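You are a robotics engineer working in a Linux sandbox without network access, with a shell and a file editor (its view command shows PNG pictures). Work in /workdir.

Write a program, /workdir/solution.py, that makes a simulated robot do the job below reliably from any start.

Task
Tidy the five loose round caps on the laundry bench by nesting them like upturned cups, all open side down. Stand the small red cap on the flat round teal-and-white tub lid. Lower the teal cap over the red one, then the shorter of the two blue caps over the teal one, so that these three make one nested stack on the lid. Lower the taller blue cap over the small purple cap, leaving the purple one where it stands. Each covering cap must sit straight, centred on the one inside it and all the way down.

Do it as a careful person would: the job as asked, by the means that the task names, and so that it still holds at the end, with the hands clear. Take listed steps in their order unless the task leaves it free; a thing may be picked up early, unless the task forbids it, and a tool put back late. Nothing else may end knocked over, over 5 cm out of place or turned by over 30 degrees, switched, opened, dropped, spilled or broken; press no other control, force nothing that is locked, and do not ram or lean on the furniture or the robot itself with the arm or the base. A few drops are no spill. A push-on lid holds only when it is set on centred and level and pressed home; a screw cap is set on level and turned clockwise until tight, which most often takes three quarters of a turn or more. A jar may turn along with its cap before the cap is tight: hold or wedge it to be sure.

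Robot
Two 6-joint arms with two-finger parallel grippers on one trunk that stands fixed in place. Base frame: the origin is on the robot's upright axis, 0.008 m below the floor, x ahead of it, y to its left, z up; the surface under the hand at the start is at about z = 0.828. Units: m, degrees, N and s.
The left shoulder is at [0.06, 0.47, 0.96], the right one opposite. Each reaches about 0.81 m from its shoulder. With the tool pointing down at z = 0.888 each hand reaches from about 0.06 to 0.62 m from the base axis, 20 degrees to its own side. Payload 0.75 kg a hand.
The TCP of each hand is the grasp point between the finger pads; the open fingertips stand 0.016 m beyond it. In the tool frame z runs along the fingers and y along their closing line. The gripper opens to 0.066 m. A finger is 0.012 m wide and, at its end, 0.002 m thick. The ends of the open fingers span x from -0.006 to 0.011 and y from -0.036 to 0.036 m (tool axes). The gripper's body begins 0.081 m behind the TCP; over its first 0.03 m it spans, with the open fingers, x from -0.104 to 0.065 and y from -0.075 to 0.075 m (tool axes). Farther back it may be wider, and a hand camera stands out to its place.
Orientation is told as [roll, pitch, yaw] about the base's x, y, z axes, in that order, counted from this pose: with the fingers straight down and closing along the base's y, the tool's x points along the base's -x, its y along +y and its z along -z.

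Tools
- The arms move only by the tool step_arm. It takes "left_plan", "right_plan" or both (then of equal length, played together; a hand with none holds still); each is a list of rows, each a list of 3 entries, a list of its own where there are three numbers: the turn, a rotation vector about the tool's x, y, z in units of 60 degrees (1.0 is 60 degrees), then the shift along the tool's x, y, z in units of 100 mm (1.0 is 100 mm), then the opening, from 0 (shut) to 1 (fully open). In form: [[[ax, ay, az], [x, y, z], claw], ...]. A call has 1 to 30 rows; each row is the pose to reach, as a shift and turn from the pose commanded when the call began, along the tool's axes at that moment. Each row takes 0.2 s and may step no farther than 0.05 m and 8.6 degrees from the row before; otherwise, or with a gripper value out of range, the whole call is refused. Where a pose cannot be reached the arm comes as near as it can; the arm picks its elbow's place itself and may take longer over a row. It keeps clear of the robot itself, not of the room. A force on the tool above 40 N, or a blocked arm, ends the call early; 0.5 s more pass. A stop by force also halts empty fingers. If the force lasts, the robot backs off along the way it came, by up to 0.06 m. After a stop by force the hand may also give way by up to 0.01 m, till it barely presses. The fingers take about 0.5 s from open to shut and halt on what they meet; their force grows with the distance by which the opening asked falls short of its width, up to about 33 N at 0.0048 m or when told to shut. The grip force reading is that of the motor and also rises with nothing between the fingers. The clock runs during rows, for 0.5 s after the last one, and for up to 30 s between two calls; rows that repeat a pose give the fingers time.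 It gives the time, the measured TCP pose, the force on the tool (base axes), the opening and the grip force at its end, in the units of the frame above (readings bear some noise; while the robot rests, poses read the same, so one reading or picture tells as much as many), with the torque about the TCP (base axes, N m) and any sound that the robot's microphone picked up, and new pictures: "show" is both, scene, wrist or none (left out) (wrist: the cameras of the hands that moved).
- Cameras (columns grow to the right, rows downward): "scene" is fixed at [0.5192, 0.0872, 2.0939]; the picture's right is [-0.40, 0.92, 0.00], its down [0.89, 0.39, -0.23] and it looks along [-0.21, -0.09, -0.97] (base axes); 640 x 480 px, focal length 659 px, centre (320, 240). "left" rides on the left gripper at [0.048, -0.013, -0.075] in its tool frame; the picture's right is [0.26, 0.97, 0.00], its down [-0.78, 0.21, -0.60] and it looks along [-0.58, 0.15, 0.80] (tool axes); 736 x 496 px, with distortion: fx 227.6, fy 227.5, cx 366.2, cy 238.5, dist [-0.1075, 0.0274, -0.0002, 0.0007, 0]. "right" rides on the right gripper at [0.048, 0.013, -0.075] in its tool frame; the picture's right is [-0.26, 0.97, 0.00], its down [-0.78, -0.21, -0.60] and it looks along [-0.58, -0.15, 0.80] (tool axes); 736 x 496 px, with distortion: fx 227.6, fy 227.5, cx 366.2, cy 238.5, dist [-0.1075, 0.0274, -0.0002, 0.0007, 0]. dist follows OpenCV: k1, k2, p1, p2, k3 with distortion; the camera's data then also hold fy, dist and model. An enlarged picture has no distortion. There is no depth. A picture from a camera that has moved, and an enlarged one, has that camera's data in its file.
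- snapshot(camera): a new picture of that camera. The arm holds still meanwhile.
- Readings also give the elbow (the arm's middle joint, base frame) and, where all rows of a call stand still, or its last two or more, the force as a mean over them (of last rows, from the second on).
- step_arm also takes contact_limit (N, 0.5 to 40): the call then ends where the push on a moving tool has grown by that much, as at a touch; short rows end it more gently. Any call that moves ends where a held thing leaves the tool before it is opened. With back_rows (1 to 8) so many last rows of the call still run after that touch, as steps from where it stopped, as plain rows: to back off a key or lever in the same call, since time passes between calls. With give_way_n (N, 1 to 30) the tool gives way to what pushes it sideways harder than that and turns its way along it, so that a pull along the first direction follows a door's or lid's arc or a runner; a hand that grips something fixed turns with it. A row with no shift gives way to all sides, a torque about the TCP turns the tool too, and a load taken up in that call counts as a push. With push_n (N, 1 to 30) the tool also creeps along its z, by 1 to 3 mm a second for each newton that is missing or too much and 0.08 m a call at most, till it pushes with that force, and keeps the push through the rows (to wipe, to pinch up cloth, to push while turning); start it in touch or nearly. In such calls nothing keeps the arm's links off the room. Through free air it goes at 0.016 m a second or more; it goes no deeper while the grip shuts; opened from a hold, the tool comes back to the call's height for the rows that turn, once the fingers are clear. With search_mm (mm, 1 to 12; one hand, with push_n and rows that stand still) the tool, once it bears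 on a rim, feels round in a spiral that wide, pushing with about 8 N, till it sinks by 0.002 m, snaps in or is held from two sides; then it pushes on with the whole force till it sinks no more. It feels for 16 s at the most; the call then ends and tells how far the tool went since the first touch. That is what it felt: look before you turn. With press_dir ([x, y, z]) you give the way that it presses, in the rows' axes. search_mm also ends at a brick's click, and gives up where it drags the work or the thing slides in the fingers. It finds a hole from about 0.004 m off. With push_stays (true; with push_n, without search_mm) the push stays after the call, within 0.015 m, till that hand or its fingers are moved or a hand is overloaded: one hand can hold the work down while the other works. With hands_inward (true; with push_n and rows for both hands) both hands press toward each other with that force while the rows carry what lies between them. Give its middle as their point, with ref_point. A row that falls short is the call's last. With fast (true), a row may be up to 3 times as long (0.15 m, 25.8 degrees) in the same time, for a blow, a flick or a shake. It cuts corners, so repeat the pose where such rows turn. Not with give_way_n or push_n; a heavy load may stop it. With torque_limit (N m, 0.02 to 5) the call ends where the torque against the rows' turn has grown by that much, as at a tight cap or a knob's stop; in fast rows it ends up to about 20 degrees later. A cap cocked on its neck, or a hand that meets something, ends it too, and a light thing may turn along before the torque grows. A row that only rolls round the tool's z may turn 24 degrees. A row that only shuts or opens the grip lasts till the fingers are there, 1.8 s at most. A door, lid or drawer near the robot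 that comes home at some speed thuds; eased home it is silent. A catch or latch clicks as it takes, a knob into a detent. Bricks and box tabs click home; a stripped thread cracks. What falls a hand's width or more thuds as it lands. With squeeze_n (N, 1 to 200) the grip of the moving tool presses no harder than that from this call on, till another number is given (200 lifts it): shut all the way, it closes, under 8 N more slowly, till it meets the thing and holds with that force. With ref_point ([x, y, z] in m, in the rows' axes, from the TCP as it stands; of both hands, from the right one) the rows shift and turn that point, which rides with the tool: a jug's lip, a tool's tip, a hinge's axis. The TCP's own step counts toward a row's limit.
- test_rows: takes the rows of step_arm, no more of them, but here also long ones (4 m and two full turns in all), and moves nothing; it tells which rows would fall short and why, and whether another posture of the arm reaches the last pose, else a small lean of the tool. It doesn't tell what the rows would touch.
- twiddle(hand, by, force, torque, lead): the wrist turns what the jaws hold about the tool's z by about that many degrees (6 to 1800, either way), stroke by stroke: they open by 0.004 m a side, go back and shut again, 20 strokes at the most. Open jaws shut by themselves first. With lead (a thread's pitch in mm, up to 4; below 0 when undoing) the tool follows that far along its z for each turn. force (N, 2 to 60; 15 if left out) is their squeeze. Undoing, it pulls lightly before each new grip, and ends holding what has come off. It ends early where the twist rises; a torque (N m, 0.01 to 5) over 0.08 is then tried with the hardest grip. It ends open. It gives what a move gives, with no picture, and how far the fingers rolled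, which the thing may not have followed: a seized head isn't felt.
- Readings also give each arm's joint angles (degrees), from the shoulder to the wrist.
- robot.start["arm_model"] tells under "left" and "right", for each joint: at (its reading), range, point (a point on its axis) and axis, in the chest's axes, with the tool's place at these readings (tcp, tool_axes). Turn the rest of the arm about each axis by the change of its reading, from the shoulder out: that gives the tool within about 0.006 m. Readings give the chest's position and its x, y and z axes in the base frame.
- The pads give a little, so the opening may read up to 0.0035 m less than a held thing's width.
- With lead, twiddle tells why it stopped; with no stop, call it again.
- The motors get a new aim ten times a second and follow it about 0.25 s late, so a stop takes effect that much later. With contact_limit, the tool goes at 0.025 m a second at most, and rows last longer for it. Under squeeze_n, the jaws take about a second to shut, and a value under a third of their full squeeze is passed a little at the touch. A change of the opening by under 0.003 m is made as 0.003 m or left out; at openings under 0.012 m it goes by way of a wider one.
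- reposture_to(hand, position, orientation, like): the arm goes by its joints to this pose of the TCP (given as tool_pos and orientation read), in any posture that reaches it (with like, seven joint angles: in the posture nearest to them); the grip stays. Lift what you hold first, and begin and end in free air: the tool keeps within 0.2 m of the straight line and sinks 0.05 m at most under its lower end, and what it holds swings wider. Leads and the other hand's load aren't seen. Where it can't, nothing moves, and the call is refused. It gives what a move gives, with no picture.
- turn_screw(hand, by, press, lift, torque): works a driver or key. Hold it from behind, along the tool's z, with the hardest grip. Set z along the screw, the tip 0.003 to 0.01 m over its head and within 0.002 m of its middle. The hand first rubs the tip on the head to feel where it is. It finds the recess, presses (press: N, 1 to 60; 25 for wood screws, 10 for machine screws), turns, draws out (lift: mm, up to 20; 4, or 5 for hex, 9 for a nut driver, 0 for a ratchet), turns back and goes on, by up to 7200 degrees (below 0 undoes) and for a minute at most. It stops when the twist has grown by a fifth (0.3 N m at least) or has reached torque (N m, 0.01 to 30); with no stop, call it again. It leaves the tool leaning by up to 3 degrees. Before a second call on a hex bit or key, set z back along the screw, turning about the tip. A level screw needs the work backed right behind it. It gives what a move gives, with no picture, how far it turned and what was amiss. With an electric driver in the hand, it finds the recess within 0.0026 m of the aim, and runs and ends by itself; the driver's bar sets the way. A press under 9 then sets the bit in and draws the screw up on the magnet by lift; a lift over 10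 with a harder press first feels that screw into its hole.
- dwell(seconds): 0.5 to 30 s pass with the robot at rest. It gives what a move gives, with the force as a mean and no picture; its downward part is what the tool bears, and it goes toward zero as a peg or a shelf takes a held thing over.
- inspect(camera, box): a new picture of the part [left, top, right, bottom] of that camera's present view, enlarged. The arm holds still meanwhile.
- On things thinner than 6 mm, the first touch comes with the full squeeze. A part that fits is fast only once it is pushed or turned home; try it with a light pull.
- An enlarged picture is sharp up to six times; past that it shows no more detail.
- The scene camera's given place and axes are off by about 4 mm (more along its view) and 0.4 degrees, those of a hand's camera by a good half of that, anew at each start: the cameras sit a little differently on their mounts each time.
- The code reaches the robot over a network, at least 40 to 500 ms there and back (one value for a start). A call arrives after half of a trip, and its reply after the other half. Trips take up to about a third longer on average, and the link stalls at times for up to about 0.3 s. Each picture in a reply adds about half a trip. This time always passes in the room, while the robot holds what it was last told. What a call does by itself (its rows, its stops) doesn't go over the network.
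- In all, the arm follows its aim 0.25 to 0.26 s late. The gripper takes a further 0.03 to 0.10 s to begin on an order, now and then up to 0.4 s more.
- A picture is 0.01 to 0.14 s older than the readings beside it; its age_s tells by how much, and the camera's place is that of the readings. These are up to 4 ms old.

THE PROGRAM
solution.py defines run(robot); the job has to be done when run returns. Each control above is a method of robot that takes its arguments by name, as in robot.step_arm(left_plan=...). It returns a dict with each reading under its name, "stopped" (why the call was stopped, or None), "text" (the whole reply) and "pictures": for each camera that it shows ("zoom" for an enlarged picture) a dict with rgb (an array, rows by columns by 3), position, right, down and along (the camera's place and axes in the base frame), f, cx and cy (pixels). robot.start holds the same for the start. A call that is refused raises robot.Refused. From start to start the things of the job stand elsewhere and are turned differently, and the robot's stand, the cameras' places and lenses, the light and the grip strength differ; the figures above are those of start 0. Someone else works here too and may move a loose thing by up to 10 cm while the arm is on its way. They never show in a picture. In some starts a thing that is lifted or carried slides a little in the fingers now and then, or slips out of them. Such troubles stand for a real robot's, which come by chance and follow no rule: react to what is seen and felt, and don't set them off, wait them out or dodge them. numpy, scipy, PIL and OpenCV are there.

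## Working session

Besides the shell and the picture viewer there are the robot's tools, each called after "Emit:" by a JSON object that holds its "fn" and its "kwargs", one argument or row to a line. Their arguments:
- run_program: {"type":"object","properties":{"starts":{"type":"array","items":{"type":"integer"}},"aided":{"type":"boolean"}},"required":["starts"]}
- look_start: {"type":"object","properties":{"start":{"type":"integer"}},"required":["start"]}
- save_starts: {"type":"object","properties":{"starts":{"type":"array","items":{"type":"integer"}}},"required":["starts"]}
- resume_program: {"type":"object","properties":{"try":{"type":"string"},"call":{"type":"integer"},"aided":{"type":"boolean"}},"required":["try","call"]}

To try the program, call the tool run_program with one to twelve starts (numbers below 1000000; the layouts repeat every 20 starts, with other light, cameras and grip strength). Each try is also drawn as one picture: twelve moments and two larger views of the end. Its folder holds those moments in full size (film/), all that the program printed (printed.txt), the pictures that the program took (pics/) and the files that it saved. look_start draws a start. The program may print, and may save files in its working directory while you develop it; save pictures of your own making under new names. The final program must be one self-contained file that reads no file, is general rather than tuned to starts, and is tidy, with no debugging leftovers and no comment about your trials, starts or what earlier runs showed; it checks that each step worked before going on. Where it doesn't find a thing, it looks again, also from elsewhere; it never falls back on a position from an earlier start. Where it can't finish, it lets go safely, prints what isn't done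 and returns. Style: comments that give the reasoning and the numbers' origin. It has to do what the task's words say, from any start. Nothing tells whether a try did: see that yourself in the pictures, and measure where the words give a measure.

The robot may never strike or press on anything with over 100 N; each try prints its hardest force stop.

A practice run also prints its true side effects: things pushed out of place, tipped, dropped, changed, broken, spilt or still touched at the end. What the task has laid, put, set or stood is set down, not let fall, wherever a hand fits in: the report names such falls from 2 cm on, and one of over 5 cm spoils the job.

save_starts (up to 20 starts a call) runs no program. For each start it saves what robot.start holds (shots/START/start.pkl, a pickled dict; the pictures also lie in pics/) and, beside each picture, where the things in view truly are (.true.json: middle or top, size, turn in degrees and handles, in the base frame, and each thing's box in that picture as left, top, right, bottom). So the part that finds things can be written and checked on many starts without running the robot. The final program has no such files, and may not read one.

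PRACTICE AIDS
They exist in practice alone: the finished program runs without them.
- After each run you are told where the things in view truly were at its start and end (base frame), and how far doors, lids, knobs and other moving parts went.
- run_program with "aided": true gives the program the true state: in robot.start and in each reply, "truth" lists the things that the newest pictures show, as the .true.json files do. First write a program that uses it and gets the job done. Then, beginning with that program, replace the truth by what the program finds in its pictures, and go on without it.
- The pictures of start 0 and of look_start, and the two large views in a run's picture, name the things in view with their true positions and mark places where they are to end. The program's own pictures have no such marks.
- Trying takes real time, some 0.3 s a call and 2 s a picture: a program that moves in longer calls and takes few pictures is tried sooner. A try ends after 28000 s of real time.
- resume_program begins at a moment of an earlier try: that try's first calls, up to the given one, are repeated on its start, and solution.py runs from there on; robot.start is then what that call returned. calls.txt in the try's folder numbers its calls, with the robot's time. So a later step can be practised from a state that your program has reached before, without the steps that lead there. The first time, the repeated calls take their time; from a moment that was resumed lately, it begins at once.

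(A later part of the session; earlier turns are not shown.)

```bash
cd /workdir && wc -l dev/main.py && sed -n 1,420p dev/main.py
```

```text
1333 dev/main.py
"""Nest the five caps: red, teal and short blue on the tub lid, tall blue over purple.

The scene camera gives a map of the bench and checks every finished step.  The arm's
readings are off by millimetres and degrees, while the tightest pair of caps leaves
about 2 mm all round, so all fine work is steered by the hand's own camera, in which
fingers, held cap and target are measured against one another.  The hand leans
outward: that is what lets it reach the lid, and its camera then looks in under the
held cap.

Lengths are metres and joint angles degrees, except where a name or comment says mm.
"""
from collections import Counter, namedtuple
from functools import lru_cache
from itertools import permutations, product

import cv2
import numpy as np
from scipy.ndimage import gaussian_filter1d, uniform_filter1d
from scipy.spatial.transform import Rotation

MM = 0.001
DEG = np.pi / 180
UP = np.array([0.0, 0.0, 1.0])
LEVEL = np.eye(3)
TOOL_DOWN = np.diag([-1.0, 1.0, -1.0])  # the tool's axes at orientation [0, 0, 0]


class Trouble(Exception):
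    """A step went otherwise than planned; the bench has to be looked over afresh."""


def turn(vector):
    return Rotation.from_rotvec(vector).as_matrix()


def turn_vector(matrix):
    return Rotation.from_matrix(matrix).as_rotvec()


def turn_onto(axis, target):
    """The smallest turn that takes this axis to the target."""
    return Rotation.align_vectors([target], [axis])[0].as_matrix()


def flat(vector):
    """The horizontal length of a vector."""
    return float(np.hypot(vector[0], vector[1]))


def heading_of(vector):
    return np.arctan2(vector[1], vector[0]) / DEG


# ---------------------------------------------------------------------------- shapes

# A convex piece of a thing.  sign is 1 where the colour lies inside its outline and -1
# where it lies outside; a piece hides the pieces of its own and of higher layers.
Part = namedtuple("Part", "points colour sign layer")
Shape = namedtuple("Shape", "radius height parts")
Pose = namedtuple("Pose", "axes foot")  # foot: the middle of the rim that it stands on


def rings(profile_mm):
    """Points on a body of revolution, from (radius, height) pairs."""
    a = np.linspace(0, 2 * np.pi, 96, endpoint=False)
    return MM * np.vstack([np.c_[r * np.cos(a), r * np.sin(a), np.full_like(a, z)]
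                           for r, z in profile_mm])


def cup(foot, top, height, fillet):
    """An upturned cup with these radii at foot and top and a rounded top edge (mm)."""
    arc = np.linspace(0, np.pi / 2, 5)
    edge = zip(top - fillet * (1 - np.cos(arc)), height - fillet * (1 - np.sin(arc)))
    return rings([(foot, 0.3), *edge])


def cap_shape(colour, foot, top, height, fillet):
    return Shape(foot * MM, height * MM, [Part(cup(foot, top, height, fillet), colour, 1, 0)])


# Sizes in mm, as measured in enlarged views from above and from the side.  The lid's
# second part is its white label.
SHAPES = {
    "lid": Shape(55 * MM, 9.6 * MM, [Part(cup(54.7, 55, 9.6, 1.9), "teal", 1, 2),
                                     Part(rings([(39.6, 8.15)]), "teal", -1, 1)]),
    "red": cap_shape("red", 17.5, 17.4, 28, 1.7),
    "teal": cap_shape("teal", 24.5, 24.4, 36, 1.7),
    "purple": cap_shape("purple", 19.7, 19.3, 24, 1.7),
    "short blue": cap_shape("blue", 28.5, 28.4, 40, 1.7),
    "tall blue": cap_shape("blue", 28, 27.3, 52, 4.1),
}
WALL = 2 * MM  # the thickness of a cap's wall
COLOURS = ("red", "teal", "purple", "blue")
STEPS = [("red", "lid"), ("teal", "red"), ("short blue", "teal"), ("tall blue", "purple")]

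# Corners of the last 20 mm of a finger, in tool axes with y counted from its tip's
# inner edge, as the hand camera shows them at different openings.
FINGERTIP = MM * np.array([(8.5, 0, 16), (-1.5, 0, 16), (8.5, 2.3, 16), (-1.5, 2.3, 16),
                           (11.6, 2.1, -4), (-8.9, 2.1, -4), (11.6, 14, -4), (-8.9, 14, -4)])
FINGER = np.vstack([FINGERTIP, MM * np.array([(x, y, -45) for x in (-24, 32) for y in (6, 38)])])
# The underside of the gripper's body (81 mm behind the TCP, 75 mm to either side), of
# its motor, which stands out to x = -104 mm, and of the camera, out to x = 65 mm.
GRIPPER = MM * np.array([*product((-35, 35), range(-75, 76, 25), (-81, -111)),
                         *product((-70, -104), (-28, 0, 28), (-81, -111)),
                         *product((65,), (-25, 0, 25), (-75, -95))])
PINCH = MM * np.array([2, 0, 6])  # the middle of the pads, 10 mm behind their tips
OPEN = 66 * MM


def fingers(points, opening):
    """These points of a finger on both fingers, in tool axes."""
    return [(points + [0, opening / 2, 0]) * [1, side, 1] for side in (1, -1)]


def hand(opening):
    """The lower corners of the whole hand, in tool axes."""
    return np.vstack([GRIPPER, *fingers(FINGER, opening)])


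def placed(points, pose):
    return points @ pose.axes.T + pose.foot


def body(name, pose):
    """Points all over the outside of a thing at this pose."""
    return placed(SHAPES[name].parts[0].points, pose)


def tipped(name, middle, tilt, heading):
    """The pose of a cap with its middle here and its closed end tilted toward a heading."""
    axes = turn(tilt * DEG * np.array([-np.sin(heading * DEG), np.cos(heading * DEG), 0]))
    return Pose(axes, middle - axes[:, 2] * SHAPES[name].height / 2)


def on_side(name, spot, heading):
    """The pose of a cap that lies on its side on this spot."""
    return tipped(name, spot + UP * SHAPES[name].radius, 90, heading)


def lies(pose):
    return pose.axes[2, 2] < 0.5


# ---------------------------------------------------------------------------- seeing

# Middle and half width of each hue, in degrees in the plane of log colour ratios, which
# does not change with brightness.
HUES = {"red": (-3, 20), "teal": (172, 26), "blue": (222, 24), "purple": (282, 38),
        "wood": (42, 20)}
# How far an edge is sought from the expected outline in the passes of a fit.
WIDE = MM * np.array([7, 7, 5, 4, 3, 2.4, 2, 1.2, 1.2])
NARROW = MM * np.array([2.4, 2.4, 2, 1.2, 1.2])
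# The share of its outline that has to be matched for a thing to count as seen.  Glossy
# walls mirror the bench, so even a perfect fit may lack nearly half of it.
SEEN = 0.42
SURE = 0.72  # a fit with this share is right; no other start is tried after it
# How far off (x, y, z) and how tilted a hand's camera expects to see a thing: at an arm's
# first look, at its first look after a longer way, and after a short step.  A known
# height is held tightly, as the edges of a half hidden cap can all err the same way.
UNALIGNED = MM * np.array([20, 20, 20]), 4 * DEG
ALIGNED = MM * np.array([20, 20, 0.2]), 1 * DEG
TRACKED = MM * np.array([1, 1, 0.5]), 0.2 * DEG


def camera_pose(picture):
    axes = np.c_[picture["right"], picture["down"], picture["along"]]
    return Pose(Rotation.from_matrix(axes).as_matrix(), np.array(picture["position"], float))


class View:
    """A picture with its camera.  A ray is a point of the undistorted picture at f = 1."""

    def __init__(self, picture, camera=None):
        self.axes, self.position = camera or camera_pose(picture)
        self.f = picture["f"]
        self.centre = np.array([picture["cx"], picture["cy"]]) - 0.5
        self.dist = (0, 0) if picture.get("dist") is None else picture["dist"][:2]
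        rgb = cv2.GaussianBlur(picture["rgb"].astype(np.float32), (0, 0), 0.8) + 6
        self.size = np.array(rgb.shape[1::-1])
        self.root = np.sqrt(rgb)  # evens out the grain between light and shade
        r, g, b = cv2.split(np.log(rgb))
        self.chroma, self.hue = cv2.cartToPolar(r - (g + b) / 2, 0.866 * (g - b),
                                                angleInDegrees=True)
        self.tints = {}

    def tint(self, colour):
        """How much each pixel has of this colour, from 0 to 1."""
        if colour not in self.tints:
            if colour == "dark":
                level = 2 * np.log(self.root).mean(2)
                tint = np.clip((np.percentile(level, 70) - level - 0.2) / 0.5, 0, 1)
            else:
                # A colour cast gives grey a chroma up to 0.12; the plastics have about 0.6.
                middle, half = HUES[colour]
                off = np.abs((self.hue - middle + 180) % 360 - 180)
                tint = (np.clip((half - off) / 8 + 0.5, 0, 1)
                        * np.clip((self.chroma - 0.12) / 0.5, 0, 1))
            self.tints[colour] = tint.astype(np.float32)
        return self.tints[colour]

    def rays(self, points):
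        """The rays to these points, and the points' depths."""
        local = (np.atleast_2d(points) - self.position) @ self.axes
        depth = np.maximum(local[:, 2], MM)
        return local[:, :2] / depth[:, None], depth

    def pixels(self, rays):
        r2 = (rays ** 2).sum(-1, keepdims=True)
        return rays * (1 + self.dist[0] * r2 + self.dist[1] * r2 ** 2) * self.f + self.centre

    def shows(self, rays):
        at = self.pixels(rays)
        return ((at > 1) & (at < self.size - 2)).all(-1)

    def sample(self, image, rays):
        at = self.pixels(rays).astype(np.float32)
        return cv2.remap(image, at[..., 0], at[..., 1], cv2.INTER_LINEAR,
                         borderMode=cv2.BORDER_REPLICATE)

    def hull(self, points):
        """Those points of a convex body that lie on its outline, in order."""
        points = points[self.rays(points)[1] > 8 * MM]
        if len(points) < 3:
            return points[:0]
        rays = (1000 * self.rays(points)[0]).astype(np.float32)
        return points[cv2.convexHull(rays, returnPoints=False)[:, 0]]

    def outline(self, hull):
        """A point every 0.8 mm round a hull, with the outward normals in the picture."""
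        loop = np.vstack([hull, hull[:1]])
        run = np.r_[0, np.cumsum(np.linalg.norm(np.diff(loop, axis=0), axis=1))]
        at = np.arange(0, run[-1], 0.8 * MM)
        points = np.stack([np.interp(at, run, c) for c in loop.T], 1)
        rays = self.rays(points)[0]
        normals = (np.roll(rays, -1, 0) - np.roll(rays, 1, 0))[:, ::-1] * [1, -1]
        return points, normals / (np.linalg.norm(normals, axis=1, keepdims=True) + 1e-12)

    def covered(self, hull, points, margin):
        """Which points appear inside this hull or within the margin of it."""
        if not len(hull):
            return np.zeros(len(points), bool)
        polygon = (1000 * self.rays(hull)[0]).astype(np.float32)
        rays, depth = self.rays(points)
        inside = [cv2.pointPolygonTest(polygon, ray, True) for ray in (1000 * rays).tolist()]
        return np.array(inside) / 1000 * depth > -margin

    def box(self, points, margin):
        """The part of the picture to enlarge so that it holds these points."""
        rays, depth = self.rays(points)
        at = np.clip(self.pixels(rays), 0, self.size)
        span = np.ptp(at, axis=0) + 2 * margin * self.f / np.median(depth)
        size = self.size * np.clip((span / self.size).max(), 1 / 6, 0.7)
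        corner = np.clip((at.min(0) + at.max(0) - size) / 2, 0, self.size - size)
        return [int(v) for v in (*corner, *(corner + size))]


def match(view, shape, foot, within, screens=(), taken=()):
    """Slide a standing thing over its level to where its colour fills its outline best.

    The view has to be free of distortion.  Screens are bodies that may hide part of the
    thing; taken are feet to keep away from.  Gives the new foot and the contrast there:
    1 for full colour inside and none around, 0 for no difference.
    """
    points = shape.parts[0].points
    rise = UP * shape.height / 2
    start, depth = view.rays(foot + rise)
    scale = min(1.0, depth[0] / view.f / MM)  # 1 mm a pixel is fine enough here

    def polygon(body):
        return np.int32(np.round(view.pixels(view.rays(view.hull(body))[0]) * scale))

    tint = cv2.resize(view.tint(shape.parts[0].colour), None, fx=scale, fy=scale,
                      interpolation=cv2.INTER_AREA)
    for screen in screens:
        if len(view.hull(screen)):
            cv2.fillPoly(tint, [polygon(screen)], 0.3)
    for _ in range(3):
        if not all(len(view.hull(part.points + foot)) for part in shape.parts):
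            return foot, 0.0
        corners = np.clip(polygon(points + foot), -50, np.array(tint.shape[::-1]) + 50)
        origin = corners.min(0) - 5
        w, h = corners.max(0) - origin + 6
        # The wall counts half as much as the top, as it may only mirror the bench.
        areas = [(points, 0.5), (points[points[:, 2] > rise[2]], 1)]
        body = np.zeros((h, w), np.float32)
        for area, weight in areas + [(part.points, 0) for part in shape.parts[1:]]:
            cv2.fillPoly(body, [np.int32(polygon(area + foot) - origin)], weight)
        around = cv2.dilate(body, np.ones((9, 9))) * (body == 0)
        template = body / max(body.sum(), 1) - around / max(around.sum(), 1)
        padded = cv2.copyMakeBorder(tint, h, h, w, w, cv2.BORDER_CONSTANT, value=0.3 * bool(screens))
        score = cv2.matchTemplate(padded, template, cv2.TM_CCORR)
        shifts = np.dstack(np.indices(score.shape)[::-1]) - (w, h) - origin
        rays = view.rays(foot + rise)[0] + shifts / scale / view.f
        score[np.linalg.norm(rays - start, axis=2) * depth > within] = 0
        for other in taken:
            apart = np.linalg.norm(rays - view.rays(other + rise)[0], axis=2) * depth
            score[apart < 1.5 * shape.radius] = 0
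        best = np.unravel_index(score.argmax(), score.shape)
        ray = view.axes @ np.r_[rays[best], 1]
        if score[best] <= 0 or ray[2] > -0.1:
            return foot, 0.0
        foot = view.position + ray * (foot + rise - view.position)[2] / ray[2] - rise
    return foot, score[best]


def find_edges(view, part, points, normals, reach):
    """Along each normal, the sharpest step near which the part's colour ends.

    Gives the rays to these steps, whether they stand out, and whether colour ends there.
    """
    rays, depth = view.rays(points)
    step = 0.5 * np.median(depth) / view.f
    band = max(int(1.3 * MM / step), 5) | 1
    half = int(reach / step) + 2 + 4 * band
    offsets = np.arange(-half, half + 1) * step * part.sign
    lines = rays[:, None] + normals[:, None] * (offsets / depth[:, None])[..., None]
    tint = uniform_filter1d(view.sample(view.tint(part.colour), lines), band, axis=1)
    # At a grazing angle the plastic is a mirror and loses its colour short of its edge.
    # So colour finds the edge from afar, but close by, sharpness counts for more.
    close_by = reach < 2.5 * MM
    near, *deeper = (np.roll(tint, k * band + band // 2 + 1, 1) for k in range(3))
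    drop = np.maximum(near, 0.7 * np.maximum(*deeper)) - np.roll(tint, -band // 2 - 1, 1)
    slope = np.linalg.norm(
        gaussian_filter1d(view.sample(view.root, lines), 1.2, axis=1, order=1), axis=2)
    score = slope * (np.clip(drop + 0.05, 0, 0.35) + 0.3 * close_by)
    best = score[:, 4 * band:-4 * band].argmax(1) + 4 * band
    row = np.arange(len(best))
    for _ in range(2):
        best += np.argmax([slope[row, best + k] for k in (-1, 0, 1)], axis=0) - 1
    low, peak, high = (slope[row, best + k] for k in (-1, 0, 1))
    between = np.clip(0.5 * (high - low) / np.maximum(2 * peak - low - high, 1e-9), -1, 1)
    found = rays + normals * ((offsets[best] + between * step * part.sign) / depth)[:, None]
    tinted = drop[row, best] > 0.03
    good = peak > np.where(tinted, 0.08, 0.14 if close_by else np.inf)  # grain makes 0.03
    return found, good & view.shows(found), tinted


def visible_edges(view, parts, poses, screens, reach):
    """The edges along the unhidden outlines, and for each point tried whether it is tinted."""
    hulls = [view.hull(placed(part.points, pose)) for part, pose in zip(parts, poses)]
    edges, tried = [], []
    for i, (part, pose) in enumerate(zip(parts, poses)):
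        if not len(hulls[i]):
            continue
        points, normals = view.outline(hulls[i])
        free = view.shows(view.rays(points)[0])
        for j, other in enumerate(parts):
            if j != i and other.layer <= part.layer:
                free &= ~view.covered(hulls[j], points, 1.5 * MM * (other.layer < part.layer))
        for screen in screens:
            free &= ~view.covered(view.hull(screen), points, 1.5 * MM)
        if free.any():
            points, normals = points[free], normals[free]
            found, good, tinted = find_edges(view, part, points, normals, reach)
            own = (points[good] - pose.foot) @ np.linalg.inv(pose.axes).T
            edges.append((i, own, normals[good], found[good]))
            tried.extend(tinted)
    return edges, tried


def misses(view, edges, poses):
    """How far each outline point lies from its edge, as a length at the thing."""
    out = [np.zeros(0)]
    for i, points, normals, found in edges:
        rays, depth = view.rays(placed(points, poses[i]))
        out.append(((rays - found) * normals).sum(1) * depth)
    return np.concatenate(out)


def fit(view, parts, poses_at, spread, reaches, screens=()):
    """Move the parts till their outlines lie on the picture's edges.

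    poses_at(x) gives the parts' poses; x is expected to be zero within spread.  Gives x
    and the share of the outline that ends within 0.4 mm (the ribs' depth) of an edge.
    Any pattern has edges, so the share counts only as far as two fifths of it are tinted.
    """
    x = np.zeros(len(spread))
    stiffness = np.diag(np.array(spread) ** -2.0)
    for reach in reaches:
        edges, tried = visible_edges(view, parts, poses_at(x), screens, reach)
        for scale in (reach / 2, reach / 4, reach / 6):
            miss = misses(view, edges, poses_at(x))
            slopes = np.stack([(misses(view, edges, poses_at(x + d)) - miss) / 1e-5
                               for d in 1e-5 * np.eye(len(x))], 1)
            weighted = slopes.T / (0.4 * MM * (1 + (miss / scale) ** 2)) ** 2
            x -= np.linalg.solve(weighted @ slopes + stiffness, weighted @ miss + stiffness @ x)
    close = np.abs(misses(view, edges, poses_at(x))) < 0.4 * MM
    return x, min(close.sum(), 2.5 * sum(tried)) / max(len(tried), 20)


def best_fit(fits):
    """The best of these (pose, share) pairs, or the first that is sure."""
    best = (None, -1.0)
    for result in fits:
        best = max(best, result, key=lambda result: result[1])
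        if best[1] > SURE:
            break
    return best


def fit_thing(view, name, pose, shift, tilt, reaches, screens=()):
    """The pose of one thing, expected within shift (x, y, z) and tilt of this one."""
    parts = SHAPES[name].parts

    def poses_at(x):
        return [Pose(pose.axes @ turn([x[3], x[4], 0]), pose.foot + x[:3])] * len(parts)

    x, share = fit(view, parts, poses_at, [*shift, tilt, tilt], reaches, screens)
    return poses_at(x)[0], share


def fit_any_way(view, name, pose, screens):
    """The pose of a thing that looks to be about at this one, but may lean any way."""
    middle = placed(UP * SHAPES[name].height / 2, pose)
    ways = [(0, 0), *product((18, 40), range(0, 360, 60)), *product((90,), range(0, 180, 30))]
    return best_fit(fit_thing(view, name, tipped(name, middle, *way), [20 * MM] * 3, 15 * DEG,
                              WIDE, screens) for way in ways)


def hollow(view, name, pose):
```

```bash
cd /workdir && sed -n 420,900p dev/main.py
```

```text
def hollow(view, name, pose):
    """Whether a standing cap shows its inside, which is about half as bright as its rim.

    A closed top is at least as bright as its edge.
    """
    radius, height, _ = SHAPES[name]
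    circles = [rings([(r / MM, height / MM)]) for r in (radius / 2, radius - WALL / 2)]
    rays = np.array([view.rays(placed(circle, pose))[0] for circle in circles])
    middle, rim = np.median(view.sample(view.root, rays).max(2) ** 2, axis=1)
    return middle < 0.8 * rim


def fit_held(view, name, pose, jaws, reaches):
    """The pose of a cap between jaws that close along this line.

    The thin wall of the tall cap gives by 3 % there, which would pass for 3 mm of depth.
    """
    def pose_at(x):
        return Pose(pose.axes @ turn([x[3], x[4], 0]), pose.foot + x[:3])

    def squashed(x):
        axes, foot = pose_at(x)
        return [Pose(axes - x[5] * np.outer(jaws, jaws) @ axes, foot)]

    x, share = fit(view, SHAPES[name].parts, squashed, [5 * MM] * 3 + [5 * DEG] * 2 + [0.01],
                   np.r_[reaches, NARROW[2:]])
    return pose_at(x), share


def fit_stack(view, name, lid, offset, screens):
    """The lid's pose and the offset from its foot of the cap that stands on it."""
    cap_parts, lid_parts = SHAPES[name].parts, SHAPES["lid"].parts

    def poses_at(x):
        below = Pose(lid.axes @ turn([x[3], x[4], 0]), lid.foot + x[:3])
        above = Pose(below.axes, placed(offset + [x[5], x[6], 0], below))
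        return [above] * len(cap_parts) + [below] * len(lid_parts)

    shift, tilt = TRACKED
    spread = [*shift, tilt, tilt, 0.5 * MM, 0.5 * MM]
    x, share = fit(view, cap_parts + lid_parts, poses_at, spread, NARROW, screens)
    return poses_at(x)[-1], offset + [x[5], x[6], 0], share


# ---------------------------------------------------------------------------- moving

JOINTS = [0, 1, 3, 4, 5, 6]  # the third of the seven listed joints is fixed
# How far each joint's command has to lead it to keep it turning upward and downward in
# its reading (friction and sag).  The shoulder's lead grows with its load and is given
# per metre of reach.  These are typical values; each arm refines its own as it moves.
LEAD = {1: np.array([0.09, -0.4, 0.0, 0.15, 0.0, 0.2]),
        -1: np.array([-0.1, -3.7, -0.7, -0.1, -0.25, -0.2])}
LEAD_RANGE = np.array([0.15, 1.5, 0.5, 0.2, 0.3, 0.2])
STILL = np.array([0.02, 0.05, 0.05, 0.3, 0.1, 0.3])  # a joint asked for less is left alone
FAST, SLOW = 18 * MM, 2.5 * MM  # the way made in a row of 0.2 s
SQUEEZE = 8  # N: many times a cap's weight, yet little enough to leave it round


class Arm:
    """One arm with its camera.

    tool is the TCP's place as read, with its axes corrected by bend, the tilt that the
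    camera sees against the bench.  shift leads from the map to the places as read.
    """

    def __init__(self, robot, side):
        self.robot, self.side = robot, side
        model = robot.start["arm_model"][side]
        chest = np.array(robot.start["chest position"])
        self.rest = np.array(model["at"])[JOINTS]
        self.limits = np.array(model["range"])[JOINTS]
        self.pivots = np.array(model["point"])[JOINTS] + chest
        axes = np.array(model["axis"])[JOINTS]
        self.joint_axes = axes / np.linalg.norm(axes, axis=1, keepdims=True)
        self.rest_tool = Pose(Rotation.from_matrix(np.transpose(model["tool_axes"])).as_matrix(),
                              model["tcp"] + chest)
        self.shoulder = self.pivots[1]
        # Straight ahead of the shoulder the hand is out of the scene camera's and the
        # other arm's way.
        self.home = np.array([0.33, self.shoulder[1], 1.06])
        self.lead = {way: lead.copy() for way, lead in LEAD.items()}
        self.bend, self.shift = LEVEL, np.zeros(3)
        self.aligned_at = None  # the joint angles at which those two were found
        self.parked = self.calibrated = False
        self.claw = 1.0
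        self.read(robot.start)
        self.command = self.joints
        camera = camera_pose(robot.start["pictures"][side])
        self.mount = Pose(self.reading.axes.T @ camera.axes,
                          (camera.foot - self.reading.foot) @ self.reading.axes)
        self.lens = View(robot.start["pictures"][side], self.mount)  # in tool axes

    @property
    def tool(self):
        return Pose(self.reading.axes @ self.bend, self.reading.foot)

    @property
    def aligned(self):
        """Whether bend and shift hold: with the wrist turned far, they are 10 mm off again."""
        return self.aligned_at is not None and np.abs(self.joints - self.aligned_at)[3:].max() < 45

    def read(self, reply):
        angles = reply[self.side + "_orientation"]
        self.reading = Pose(Rotation.from_euler("xyz", angles, degrees=True).as_matrix() @ TOOL_DOWN,
                            np.array(reply[self.side + "_tool_pos"]))
        self.opening = reply[self.side + "_opening"]
        # The joints are told to 0.1 degrees, 1 mm at the hand; the pose is finer.
        coarse = np.array(reply[self.side + "_joint angles"])[JOINTS]
        fine = self.solve(self.reading, coarse)
        self.joints = coarse if fine is None else fine

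    def forward(self, joints):
        """The tool's pose as it would be read at these joint angles, and the Jacobian."""
        link = Pose(LEVEL, np.zeros(3))
        axes, pivots = [], []
        for axis, pivot, angle in zip(self.joint_axes, self.pivots, (joints - self.rest) * DEG):
            axes.append(link.axes @ axis)
            pivots.append(placed(pivot, link))
            turned = link.axes @ turn(axis * angle)
            link = Pose(turned, pivots[-1] - turned @ pivot)
        tool = Pose(link.axes @ self.rest_tool.axes, placed(self.rest_tool.foot, link))
        return tool, np.hstack([np.cross(axes, tool.foot - np.array(pivots)), axes]).T

    def solve(self, pose, joints):
        """The joint angles near these at which the tool reads this pose, or None."""
        for _ in range(60):
            now, jacobian = self.forward(joints)
            error = np.r_[pose.foot - now.foot, turn_vector(pose.axes @ now.axes.T)]
            if np.abs(error).max() < 1e-6:
                inside = (joints > self.limits[:, 0]) & (joints < self.limits[:, 1])
                return joints if inside.all() else None
            step = np.linalg.solve(jacobian.T @ jacobian + 1e-6 * np.eye(6), jacobian.T @ error)
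            joints = joints + step / DEG * min(1, 0.3 / np.abs(step).max())
        return None

    def bearing(self, place):
        return heading_of(place - self.shoulder)

    def leaning(self, place, lean, swing=0):
        """Tool axes with level jaws, the fingers leaning away from the shoulder (degrees)."""
        angles = [-lean, self.bearing(place) + swing]
        return Rotation.from_euler("yz", angles, degrees=True).as_matrix() @ TOOL_DOWN

    def ease(self, pose):
        """1 where elbow and wrist are well bent in this pose, falling to 0 as one straightens.

        With the elbow bent by a mere 35 degrees, the joints' friction reads as a 40 N push
        and stops the arm.  A nearly straight wrist spins its forearm for every small turn,
        so the wrist's joints also need room to their stops.
        """
        axes, place = pose
        waist = self.bearing(place) * self.joint_axes[0, 2]
        joints = self.solve(Pose(axes @ self.bend.T, place), np.array([waist, 20, 90, 0, 40, 0]))
        if joints is None:
            return 0.0
        to_stops = np.abs(self.limits - joints[:, None])[3:].min()
        return min(joints[2] / 52, joints[4] / 21, to_stops / 40, 1.0)

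    def check(self, reply):
        """Take a reply's readings.  After a stop, the command is where the arm has got to."""
        self.read(reply)
        if reply["stopped"]:
            self.command = self.joints
            raise Trouble(f"the {self.side} arm {reply['stopped']}")

    def park(self):
        """Go home by an absolute order, after which the commanded pose is known exactly."""
        self.check(self.robot.reposture_to(hand=self.side, position=self.home.tolist(),
                                           orientation=[0, 0, 0],
                                           like=np.insert(self.rest, 2, 0).tolist()))
        exact = self.solve(Pose(TOOL_DOWN, self.home), self.joints)
        self.command = self.joints if exact is None else exact
        self.parked = True

    def step(self, rows, **options):
        self.check(self.robot.step_arm(**{self.side + "_plan": rows}, **options))

    def send(self, commands):
        """Command these joint angles one after another, as rows of tool poses."""
        self.parked = False
        for first in range(0, len(commands), 30):
            batch = commands[first:first + 30]
            start = self.forward(self.command)[0]
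            poses = [self.forward(command)[0] for command in batch]
            self.step([[(turn_vector(start.axes.T @ pose.axes) / (60 * DEG)).tolist(),
                        ((pose.foot - start.foot) @ start.axes / 0.1).tolist(), self.claw]
                       for pose in poses])
            self.command = batch[-1]

    def path(self, place, twist, pace):
        """The joint angles, a row apart, on a straight way to this place; None if it has gaps."""
        start, joints = self.reading, [self.joints]
        count = int(max(3, np.linalg.norm(place - start.foot) / pace + 1,
                        np.linalg.norm(twist) / (4 * DEG) + 1))
        for part in np.arange(1, count + 1) / count:
            part = (part + np.sin(part * np.pi / 2)) / 2  # eases into the end
            at = start.foot + (place - start.foot) * part
            joints.append(self.solve(Pose(turn(twist * part) @ start.axes, at), joints[-1]))
            if joints[-1] is None:
                return None
        return joints

    def move(self, pose, pace=SLOW):
        """Take the TCP straight to a pose, leading each joint by its friction.

        Without the lead, the shoulder's dead band alone is worth 30 mm of height.
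        """
        twist = turn_vector(pose.axes @ self.tool.axes.T)
        path = self.path(pose.foot, twist, pace)
        if not path and np.linalg.norm(twist) > 90 * DEG:  # the wrist's stop is in the way
            path = self.path(pose.foot, twist * (1 - 2 * np.pi / np.linalg.norm(twist)), pace)
        if not path:
            raise Trouble(f"the {self.side} arm cannot reach {np.round(pose.foot, 3).tolist()}")
        lead, commands = self.command - self.joints, []
        for joints, ahead in zip(path, path[1:]):
            ways = np.sign(ahead - joints) * (np.abs(ahead - joints) > STILL / (len(path) - 1))
            scale = np.array([1, flat(self.forward(ahead)[0].foot - self.shoulder), 1, 1, 1, 1])
            needed = np.select([ways == way for way in self.lead],
                               [value * scale for value in self.lead.values()], lead)
            if np.abs(needed - lead).max() > 0.4:  # take up the slack before going on
                commands.append(joints + 0.8 * needed + 0.2 * lead)
            lead = needed
            commands.append(ahead + lead)
        self.send(commands + commands[-1:])
        shown = (self.command - self.joints) / scale
        for way, value in self.lead.items():
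            turned = (ways == way) & ((self.joints - path[0]) * way > 0.15)
            likely = np.clip(shown, LEAD[way] - LEAD_RANGE, LEAD[way] + LEAD_RANGE)
            value[turned] += 0.3 * (likely - value)[turned]

    def settle(self, pose, pace=SLOW, within=0.6 * MM):
        """Move, and touch up: every move ends some 0.7 mm astray, 1 mm in height."""
        for _ in range(5):
            self.move(pose, pace)
            error = pose.foot - self.reading.foot
            if flat(error) < within and abs(error[2]) < 2 * within:
                break

    def touch_down(self, pose):
        """Go down to this pose, or 12 mm beyond, in 3 mm steps till something bears the load.

        The soft arm then stays behind its aim, at a push too light for the force reading.
        """
        for rise in np.arange(self.tool.foot[2] - pose.foot[2] - 3 * MM, -12 * MM, -3 * MM):
            self.move(Pose(pose.axes, pose.foot + UP * rise))
            if self.tool.foot[2] > pose.foot[2] + rise + 3 * MM:
                break

    def grip(self, claw):
        self.claw = claw
        self.step([[[0, 0, 0], [0, 0, 0], claw]] * 4, squeeze_n=SQUEEZE)

    def enlarge(self, points_in_tool, margin):
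        box = self.lens.box(points_in_tool, margin)
        return self.robot.inspect(camera=self.side, box=box)["pictures"]["zoom"]

    def look(self, points, margin):
        """An enlarged view of these points."""
        picture = self.enlarge((points - self.tool.foot) @ self.tool.axes, margin)
        # The arm may have crept on since the last reply; the picture tells where it is now.
        camera = camera_pose(picture)
        axes = camera.axes @ self.mount.axes.T
        self.reading = Pose(axes, camera.foot - axes @ self.mount.foot)
        joints = self.solve(self.reading, self.joints)
        self.joints = self.joints if joints is None else joints
        return View(picture, Pose(self.tool.axes @ self.lens.axes,
                                  placed(self.lens.position, self.tool)))

    def finger_screens(self):
        return [placed(finger, self.tool) for finger in fingers(FINGER, self.opening)]

    def find_camera(self):
        """Find from the open fingertips where the camera truly sits on its mount."""
        parts = [Part(tip, "dark", 1, 0) for tip in fingers(FINGERTIP, self.opening)]
        inward = np.array([0, -np.sign(self.home[1]), 0])
        for aside in (0.0, 0.08, 0.16):  # in case something dark lies behind a fingertip
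            if aside:
                self.move(Pose(TOOL_DOWN, self.home + aside * inward), FAST)
            picture = self.enlarge(np.vstack([part.points for part in parts]), 5 * MM)
            offset, share = fit(View(picture, self.mount), parts,
                                lambda x: [Pose(LEVEL, x)] * 2, [10 * MM] * 3, WIDE)
            if share > SEEN:  # else the given place has to do, which is good to about 3 mm
                self.lens.position = self.mount.foot - offset
                break
        self.calibrated = True
        if not self.parked:
            self.park()


# ---------------------------------------------------------------------------- the job

# The middle of the stretch of bench that the hands reach, and its radius; the height is
# only a first guess, which the lid's size in the picture replaces.
BENCH_MIDDLE, BENCH_RADIUS = np.array([0.40, 0.0, 0.82]), 0.45
CLEAR = 11 * MM  # the room left when passing over or beside things
FREE_AIR = 120 * MM  # the TCP's height over the bench when it travels empty
# Degrees between the fingers and a cap's axis.  Under 16 hides the target, and over 56
# brings the camera too low.  A cap on its side can be taken with the hand either way round.
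LEANS = range(16, 57, 4)
SIDE_LEANS = [way * lean for way in (1, -1) for lean in (38, 48, 56, 75, 95, 115, 130)]
SWINGS = sorted(range(-96, 97, 12), key=abs)  # degrees round the cap from the arm's bearing
WORKABLE = 0.78  # the least merit of a plan: an elbow bent by 41 degrees, a wrist by 16
CENTRED = 2.1 * MM  # a cover farther than this from its inner cap's axis is set again
ON_LID = 8 * MM  # the same for the red cap: the stack then stays on the flat label
ROUNDS = 20  # four moves do the job; the rest is for putting mishaps right

Plan = namedtuple("Plan", "goal arm lean")


class Job:
    def __init__(self, robot):
        self.robot = robot
        self.arms = [Arm(robot, "left"), Arm(robot, "right")]
        self.bench = BENCH_MIDDLE[2]
        self.scene = None  # the view of the whole bench at the last survey
        self.at = {}  # the map: each thing's foot where it was last seen or put
        self.askew = {}  # the axes of any cap that does not stand flat
        self.seen = set()  # the things that are in sight
        self.by_hand = set()  # those of them whose place only a hand's camera has told
        self.upturned = set()  # caps that stand open side up; the map has them as standing
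        self.laid = {}  # where the closed end points of a cap that the hand laid on its side
        self.held = None  # the name of the cap in the hand
        self.hold = None  # its pose in tool axes
        self.heeded = 0  # the pixels of the scene whose change has been looked into
        self.tried = Counter()  # how often each cap was gone for, by arm and lean

    # ---- the map

    def pose(self, name, shift=0.0):
        return Pose(self.askew.get(name, LEVEL), self.at[name] + shift)

    def note(self, cap, pose):
        """Enter a cap's pose.  Under 6 degrees, a tilt is the camera's and not the cap's."""
        self.askew.pop(cap, None)
        self.at[cap] = self.standing(pose.foot)
        if pose.axes[2, 2] < np.cos(6 * DEG):
            self.askew[cap], self.at[cap] = turn_onto(UP, pose.axes[:, 2]), pose.foot

    def fallen(self, cap):
        return cap in self.upturned or lies(self.pose(cap))

    def on_lid(self, foot):
        return "lid" in self.at and flat(foot - self.at["lid"]) < SHAPES["lid"].radius

    def standing(self, foot):
        """A cap's foot at the height of what it would stand on there."""
        return np.r_[foot[:2], self.bench + SHAPES["lid"].height * self.on_lid(foot)]

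    def seat(self, base):
        """The pose of a cap that is seated on or over this thing."""
        return Pose(LEVEL, self.standing(self.at[base]))

    def outermost(self, name):
        """The thing itself if in sight, else the wider cap that hides it, else None."""
        if name in self.seen:
            return name
        return next((cap for cap, _ in STEPS if cap in self.seen and name in self.at
                     and SHAPES[cap].radius > SHAPES[name].radius + WALL
                     and flat(self.at[cap] - self.at[name]) < SHAPES[cap].radius + 5 * MM), None)

    def done(self, cap, base):
        if not (self.outermost(cap) and self.outermost(base)) or cap in {*self.askew, *self.upturned}:
            return False
        off = flat(self.at[cap] - self.at[base])
        return off < ON_LID if base == "lid" else off < CENTRED and base not in self.seen

    def undone(self):
        return [step for step in STEPS if not self.done(*step)]

    def room(self, points, but):
        """The least distance from these points of the map to the things on the bench."""
        gaps = [np.inf]
        for name in set(self.at) - set(but):
            outline = body(name, self.pose(name))
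            middle = outline.mean(0)
            aside = np.hypot(*(points - middle).T[:2]) - np.hypot(*(outline - middle).T[:2]).max()
            gaps.append(np.maximum(aside, points[:, 2] - outline[:, 2].max()).min())
        return min(gaps)

    def note_lid(self, foot):
        """Enter the lid's place; what stands on it has gone along."""
        moved = foot - self.at.setdefault("lid", foot)
        for name in [name for name, at in self.at.items() if self.on_lid(at)]:
            self.at[name] = self.at[name] + moved
        self.seen.add("lid")

    # ---- the scene camera

    def overview(self):
        return View(self.robot.snapshot(camera="scene")["pictures"]["scene"])

    def likely_feet(self, name, count, taken=()):
        """Where the scene's colours suggest a thing, the likeliest place first."""
        taken = list(taken)
        for _ in range(count):
            foot, contrast = match(self.scene, SHAPES[name], np.r_[BENCH_MIDDLE[:2], self.bench],
                                   BENCH_RADIUS, taken=taken)
            if contrast < 0.1:  # a top that glares white still has more, from its edge
                return
            taken.append(foot)
            yield foot

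    def close_up(self, foot):
        box = self.scene.box(foot + 20 * MM * UP, 68 * MM)
        return View(self.robot.inspect(camera="scene", box=box)["pictures"]["zoom"])

    def survey_lid(self):
        for foot in self.likely_feet("lid", 3):
            pose, share = fit_thing(self.close_up(foot), "lid", Pose(LEVEL, foot),
                                    [30 * MM] * 3, 0.01 * DEG, WIDE)
            if share > SEEN:
                if not self.at:  # one bench height is kept, so that surveys compare
                    self.bench = pose.foot[2]
                sight = pose.foot - self.scene.position
                self.note_lid(pose.foot + sight * (self.bench - pose.foot[2]) / sight[2])
                return

    def fit_standing(self, view, name, foot):
        """A cap near this foot.  The lid's teal ring can draw the colour match aside."""
        feet = [match(view, SHAPES[name], self.standing(foot), 15 * MM)[0]]
        if name in self.at and flat(self.at[name] - foot) < 30 * MM:
            feet.append(self.standing(self.at[name]))
        return best_fit(fit_thing(view, name, Pose(LEVEL, start), [10 * MM, 10 * MM, 0.01 * MM],
                                  0.01 * DEG, reaches)
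                        for reaches in (NARROW, WIDE) for start in feet)

    def fit_lying(self, view, name, foot):
        """A cap on its side near this foot.

        The outline does not tell its ends apart.  One that toppled off the lid most likely
        points away from it; a wrong guess shows once the cap has been stood on end.
        """
        starts = [on_side(name, self.standing(foot), heading) for heading in range(0, 180, 30)]
        pose, share = best_fit(fit_thing(view, name, start, [10 * MM, 10 * MM, 0.01 * MM],
                                         10 * DEG, WIDE) for start in starts)
        axis, spot = pose.axes[:, 2], self.standing(placed(UP * SHAPES[name].height / 2, pose))
        if axis @ self.laid.get(name, spot - self.at.get("lid", BENCH_MIDDLE)) < 0:
            axis = -axis
        # Being free to turn, this outline finds up to half its length on a standing cap.
        return on_side(name, spot, heading_of(axis)), share * (share > 0.52 and abs(axis[2]) < 0.5)

    def survey_caps(self, names):
        """Find the caps of one colour."""
        spots = []
        for foot in self.likely_feet(names[0], len(names) + 1):
            view = self.close_up(foot)
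            fits = {name: best_fit(fit_one(view, name, foot)
                                   for fit_one in (self.fit_standing, self.fit_lying))
                    for name in names}
            if max(share for _, share in fits.values()) > SEEN:
                spots.append((view, fits))
            if len(spots) == len(names):
                break
        # From straight above, one blue cap passes for the other, so they are judged together.
        order = max(permutations(names, len(spots)),
                    key=lambda order: sum(fits[name][1] for name, (_, fits) in zip(order, spots)))
        for name, (view, fits) in zip(order, spots):
            self.note(name, fits[name][0])
            self.seen.add(name)
            if name not in self.askew and hollow(view, name, self.pose(name)):
                self.upturned.add(name)

    def survey(self):
        """Bring the map up to date, with both arms parked."""
        self.scene = self.overview()
        was_done = [step for step in STEPS if self.done(*step)]
        self.seen, self.by_hand, self.upturned = set(), set(), set()
        self.survey_lid()
        if "lid" not in self.seen:
            self.seek("lid")
        for colour in COLOURS:
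            self.survey_caps([name for name in SHAPES if colour in name])
        for cap, base in reversed(STEPS[1:]):
            if base not in self.seen and base in self.at and self.outermost(cap):
                # A hidden cap is within the play that its cover leaves, or has been pushed there.
                off = (self.at[base] - self.at[cap]) * [1, 1, 0]
                play = SHAPES[cap].radius - WALL - SHAPES[base].radius
                if flat(off) > play and (flat(off) < SHAPES[cap].radius or (cap, base) in was_done):
                    self.at[base] = self.at[cap] + off * play / flat(off)
        for name in ("short blue", "teal", "red", "tall blue", "purple"):  # covers first
            if not self.outermost(name):
```

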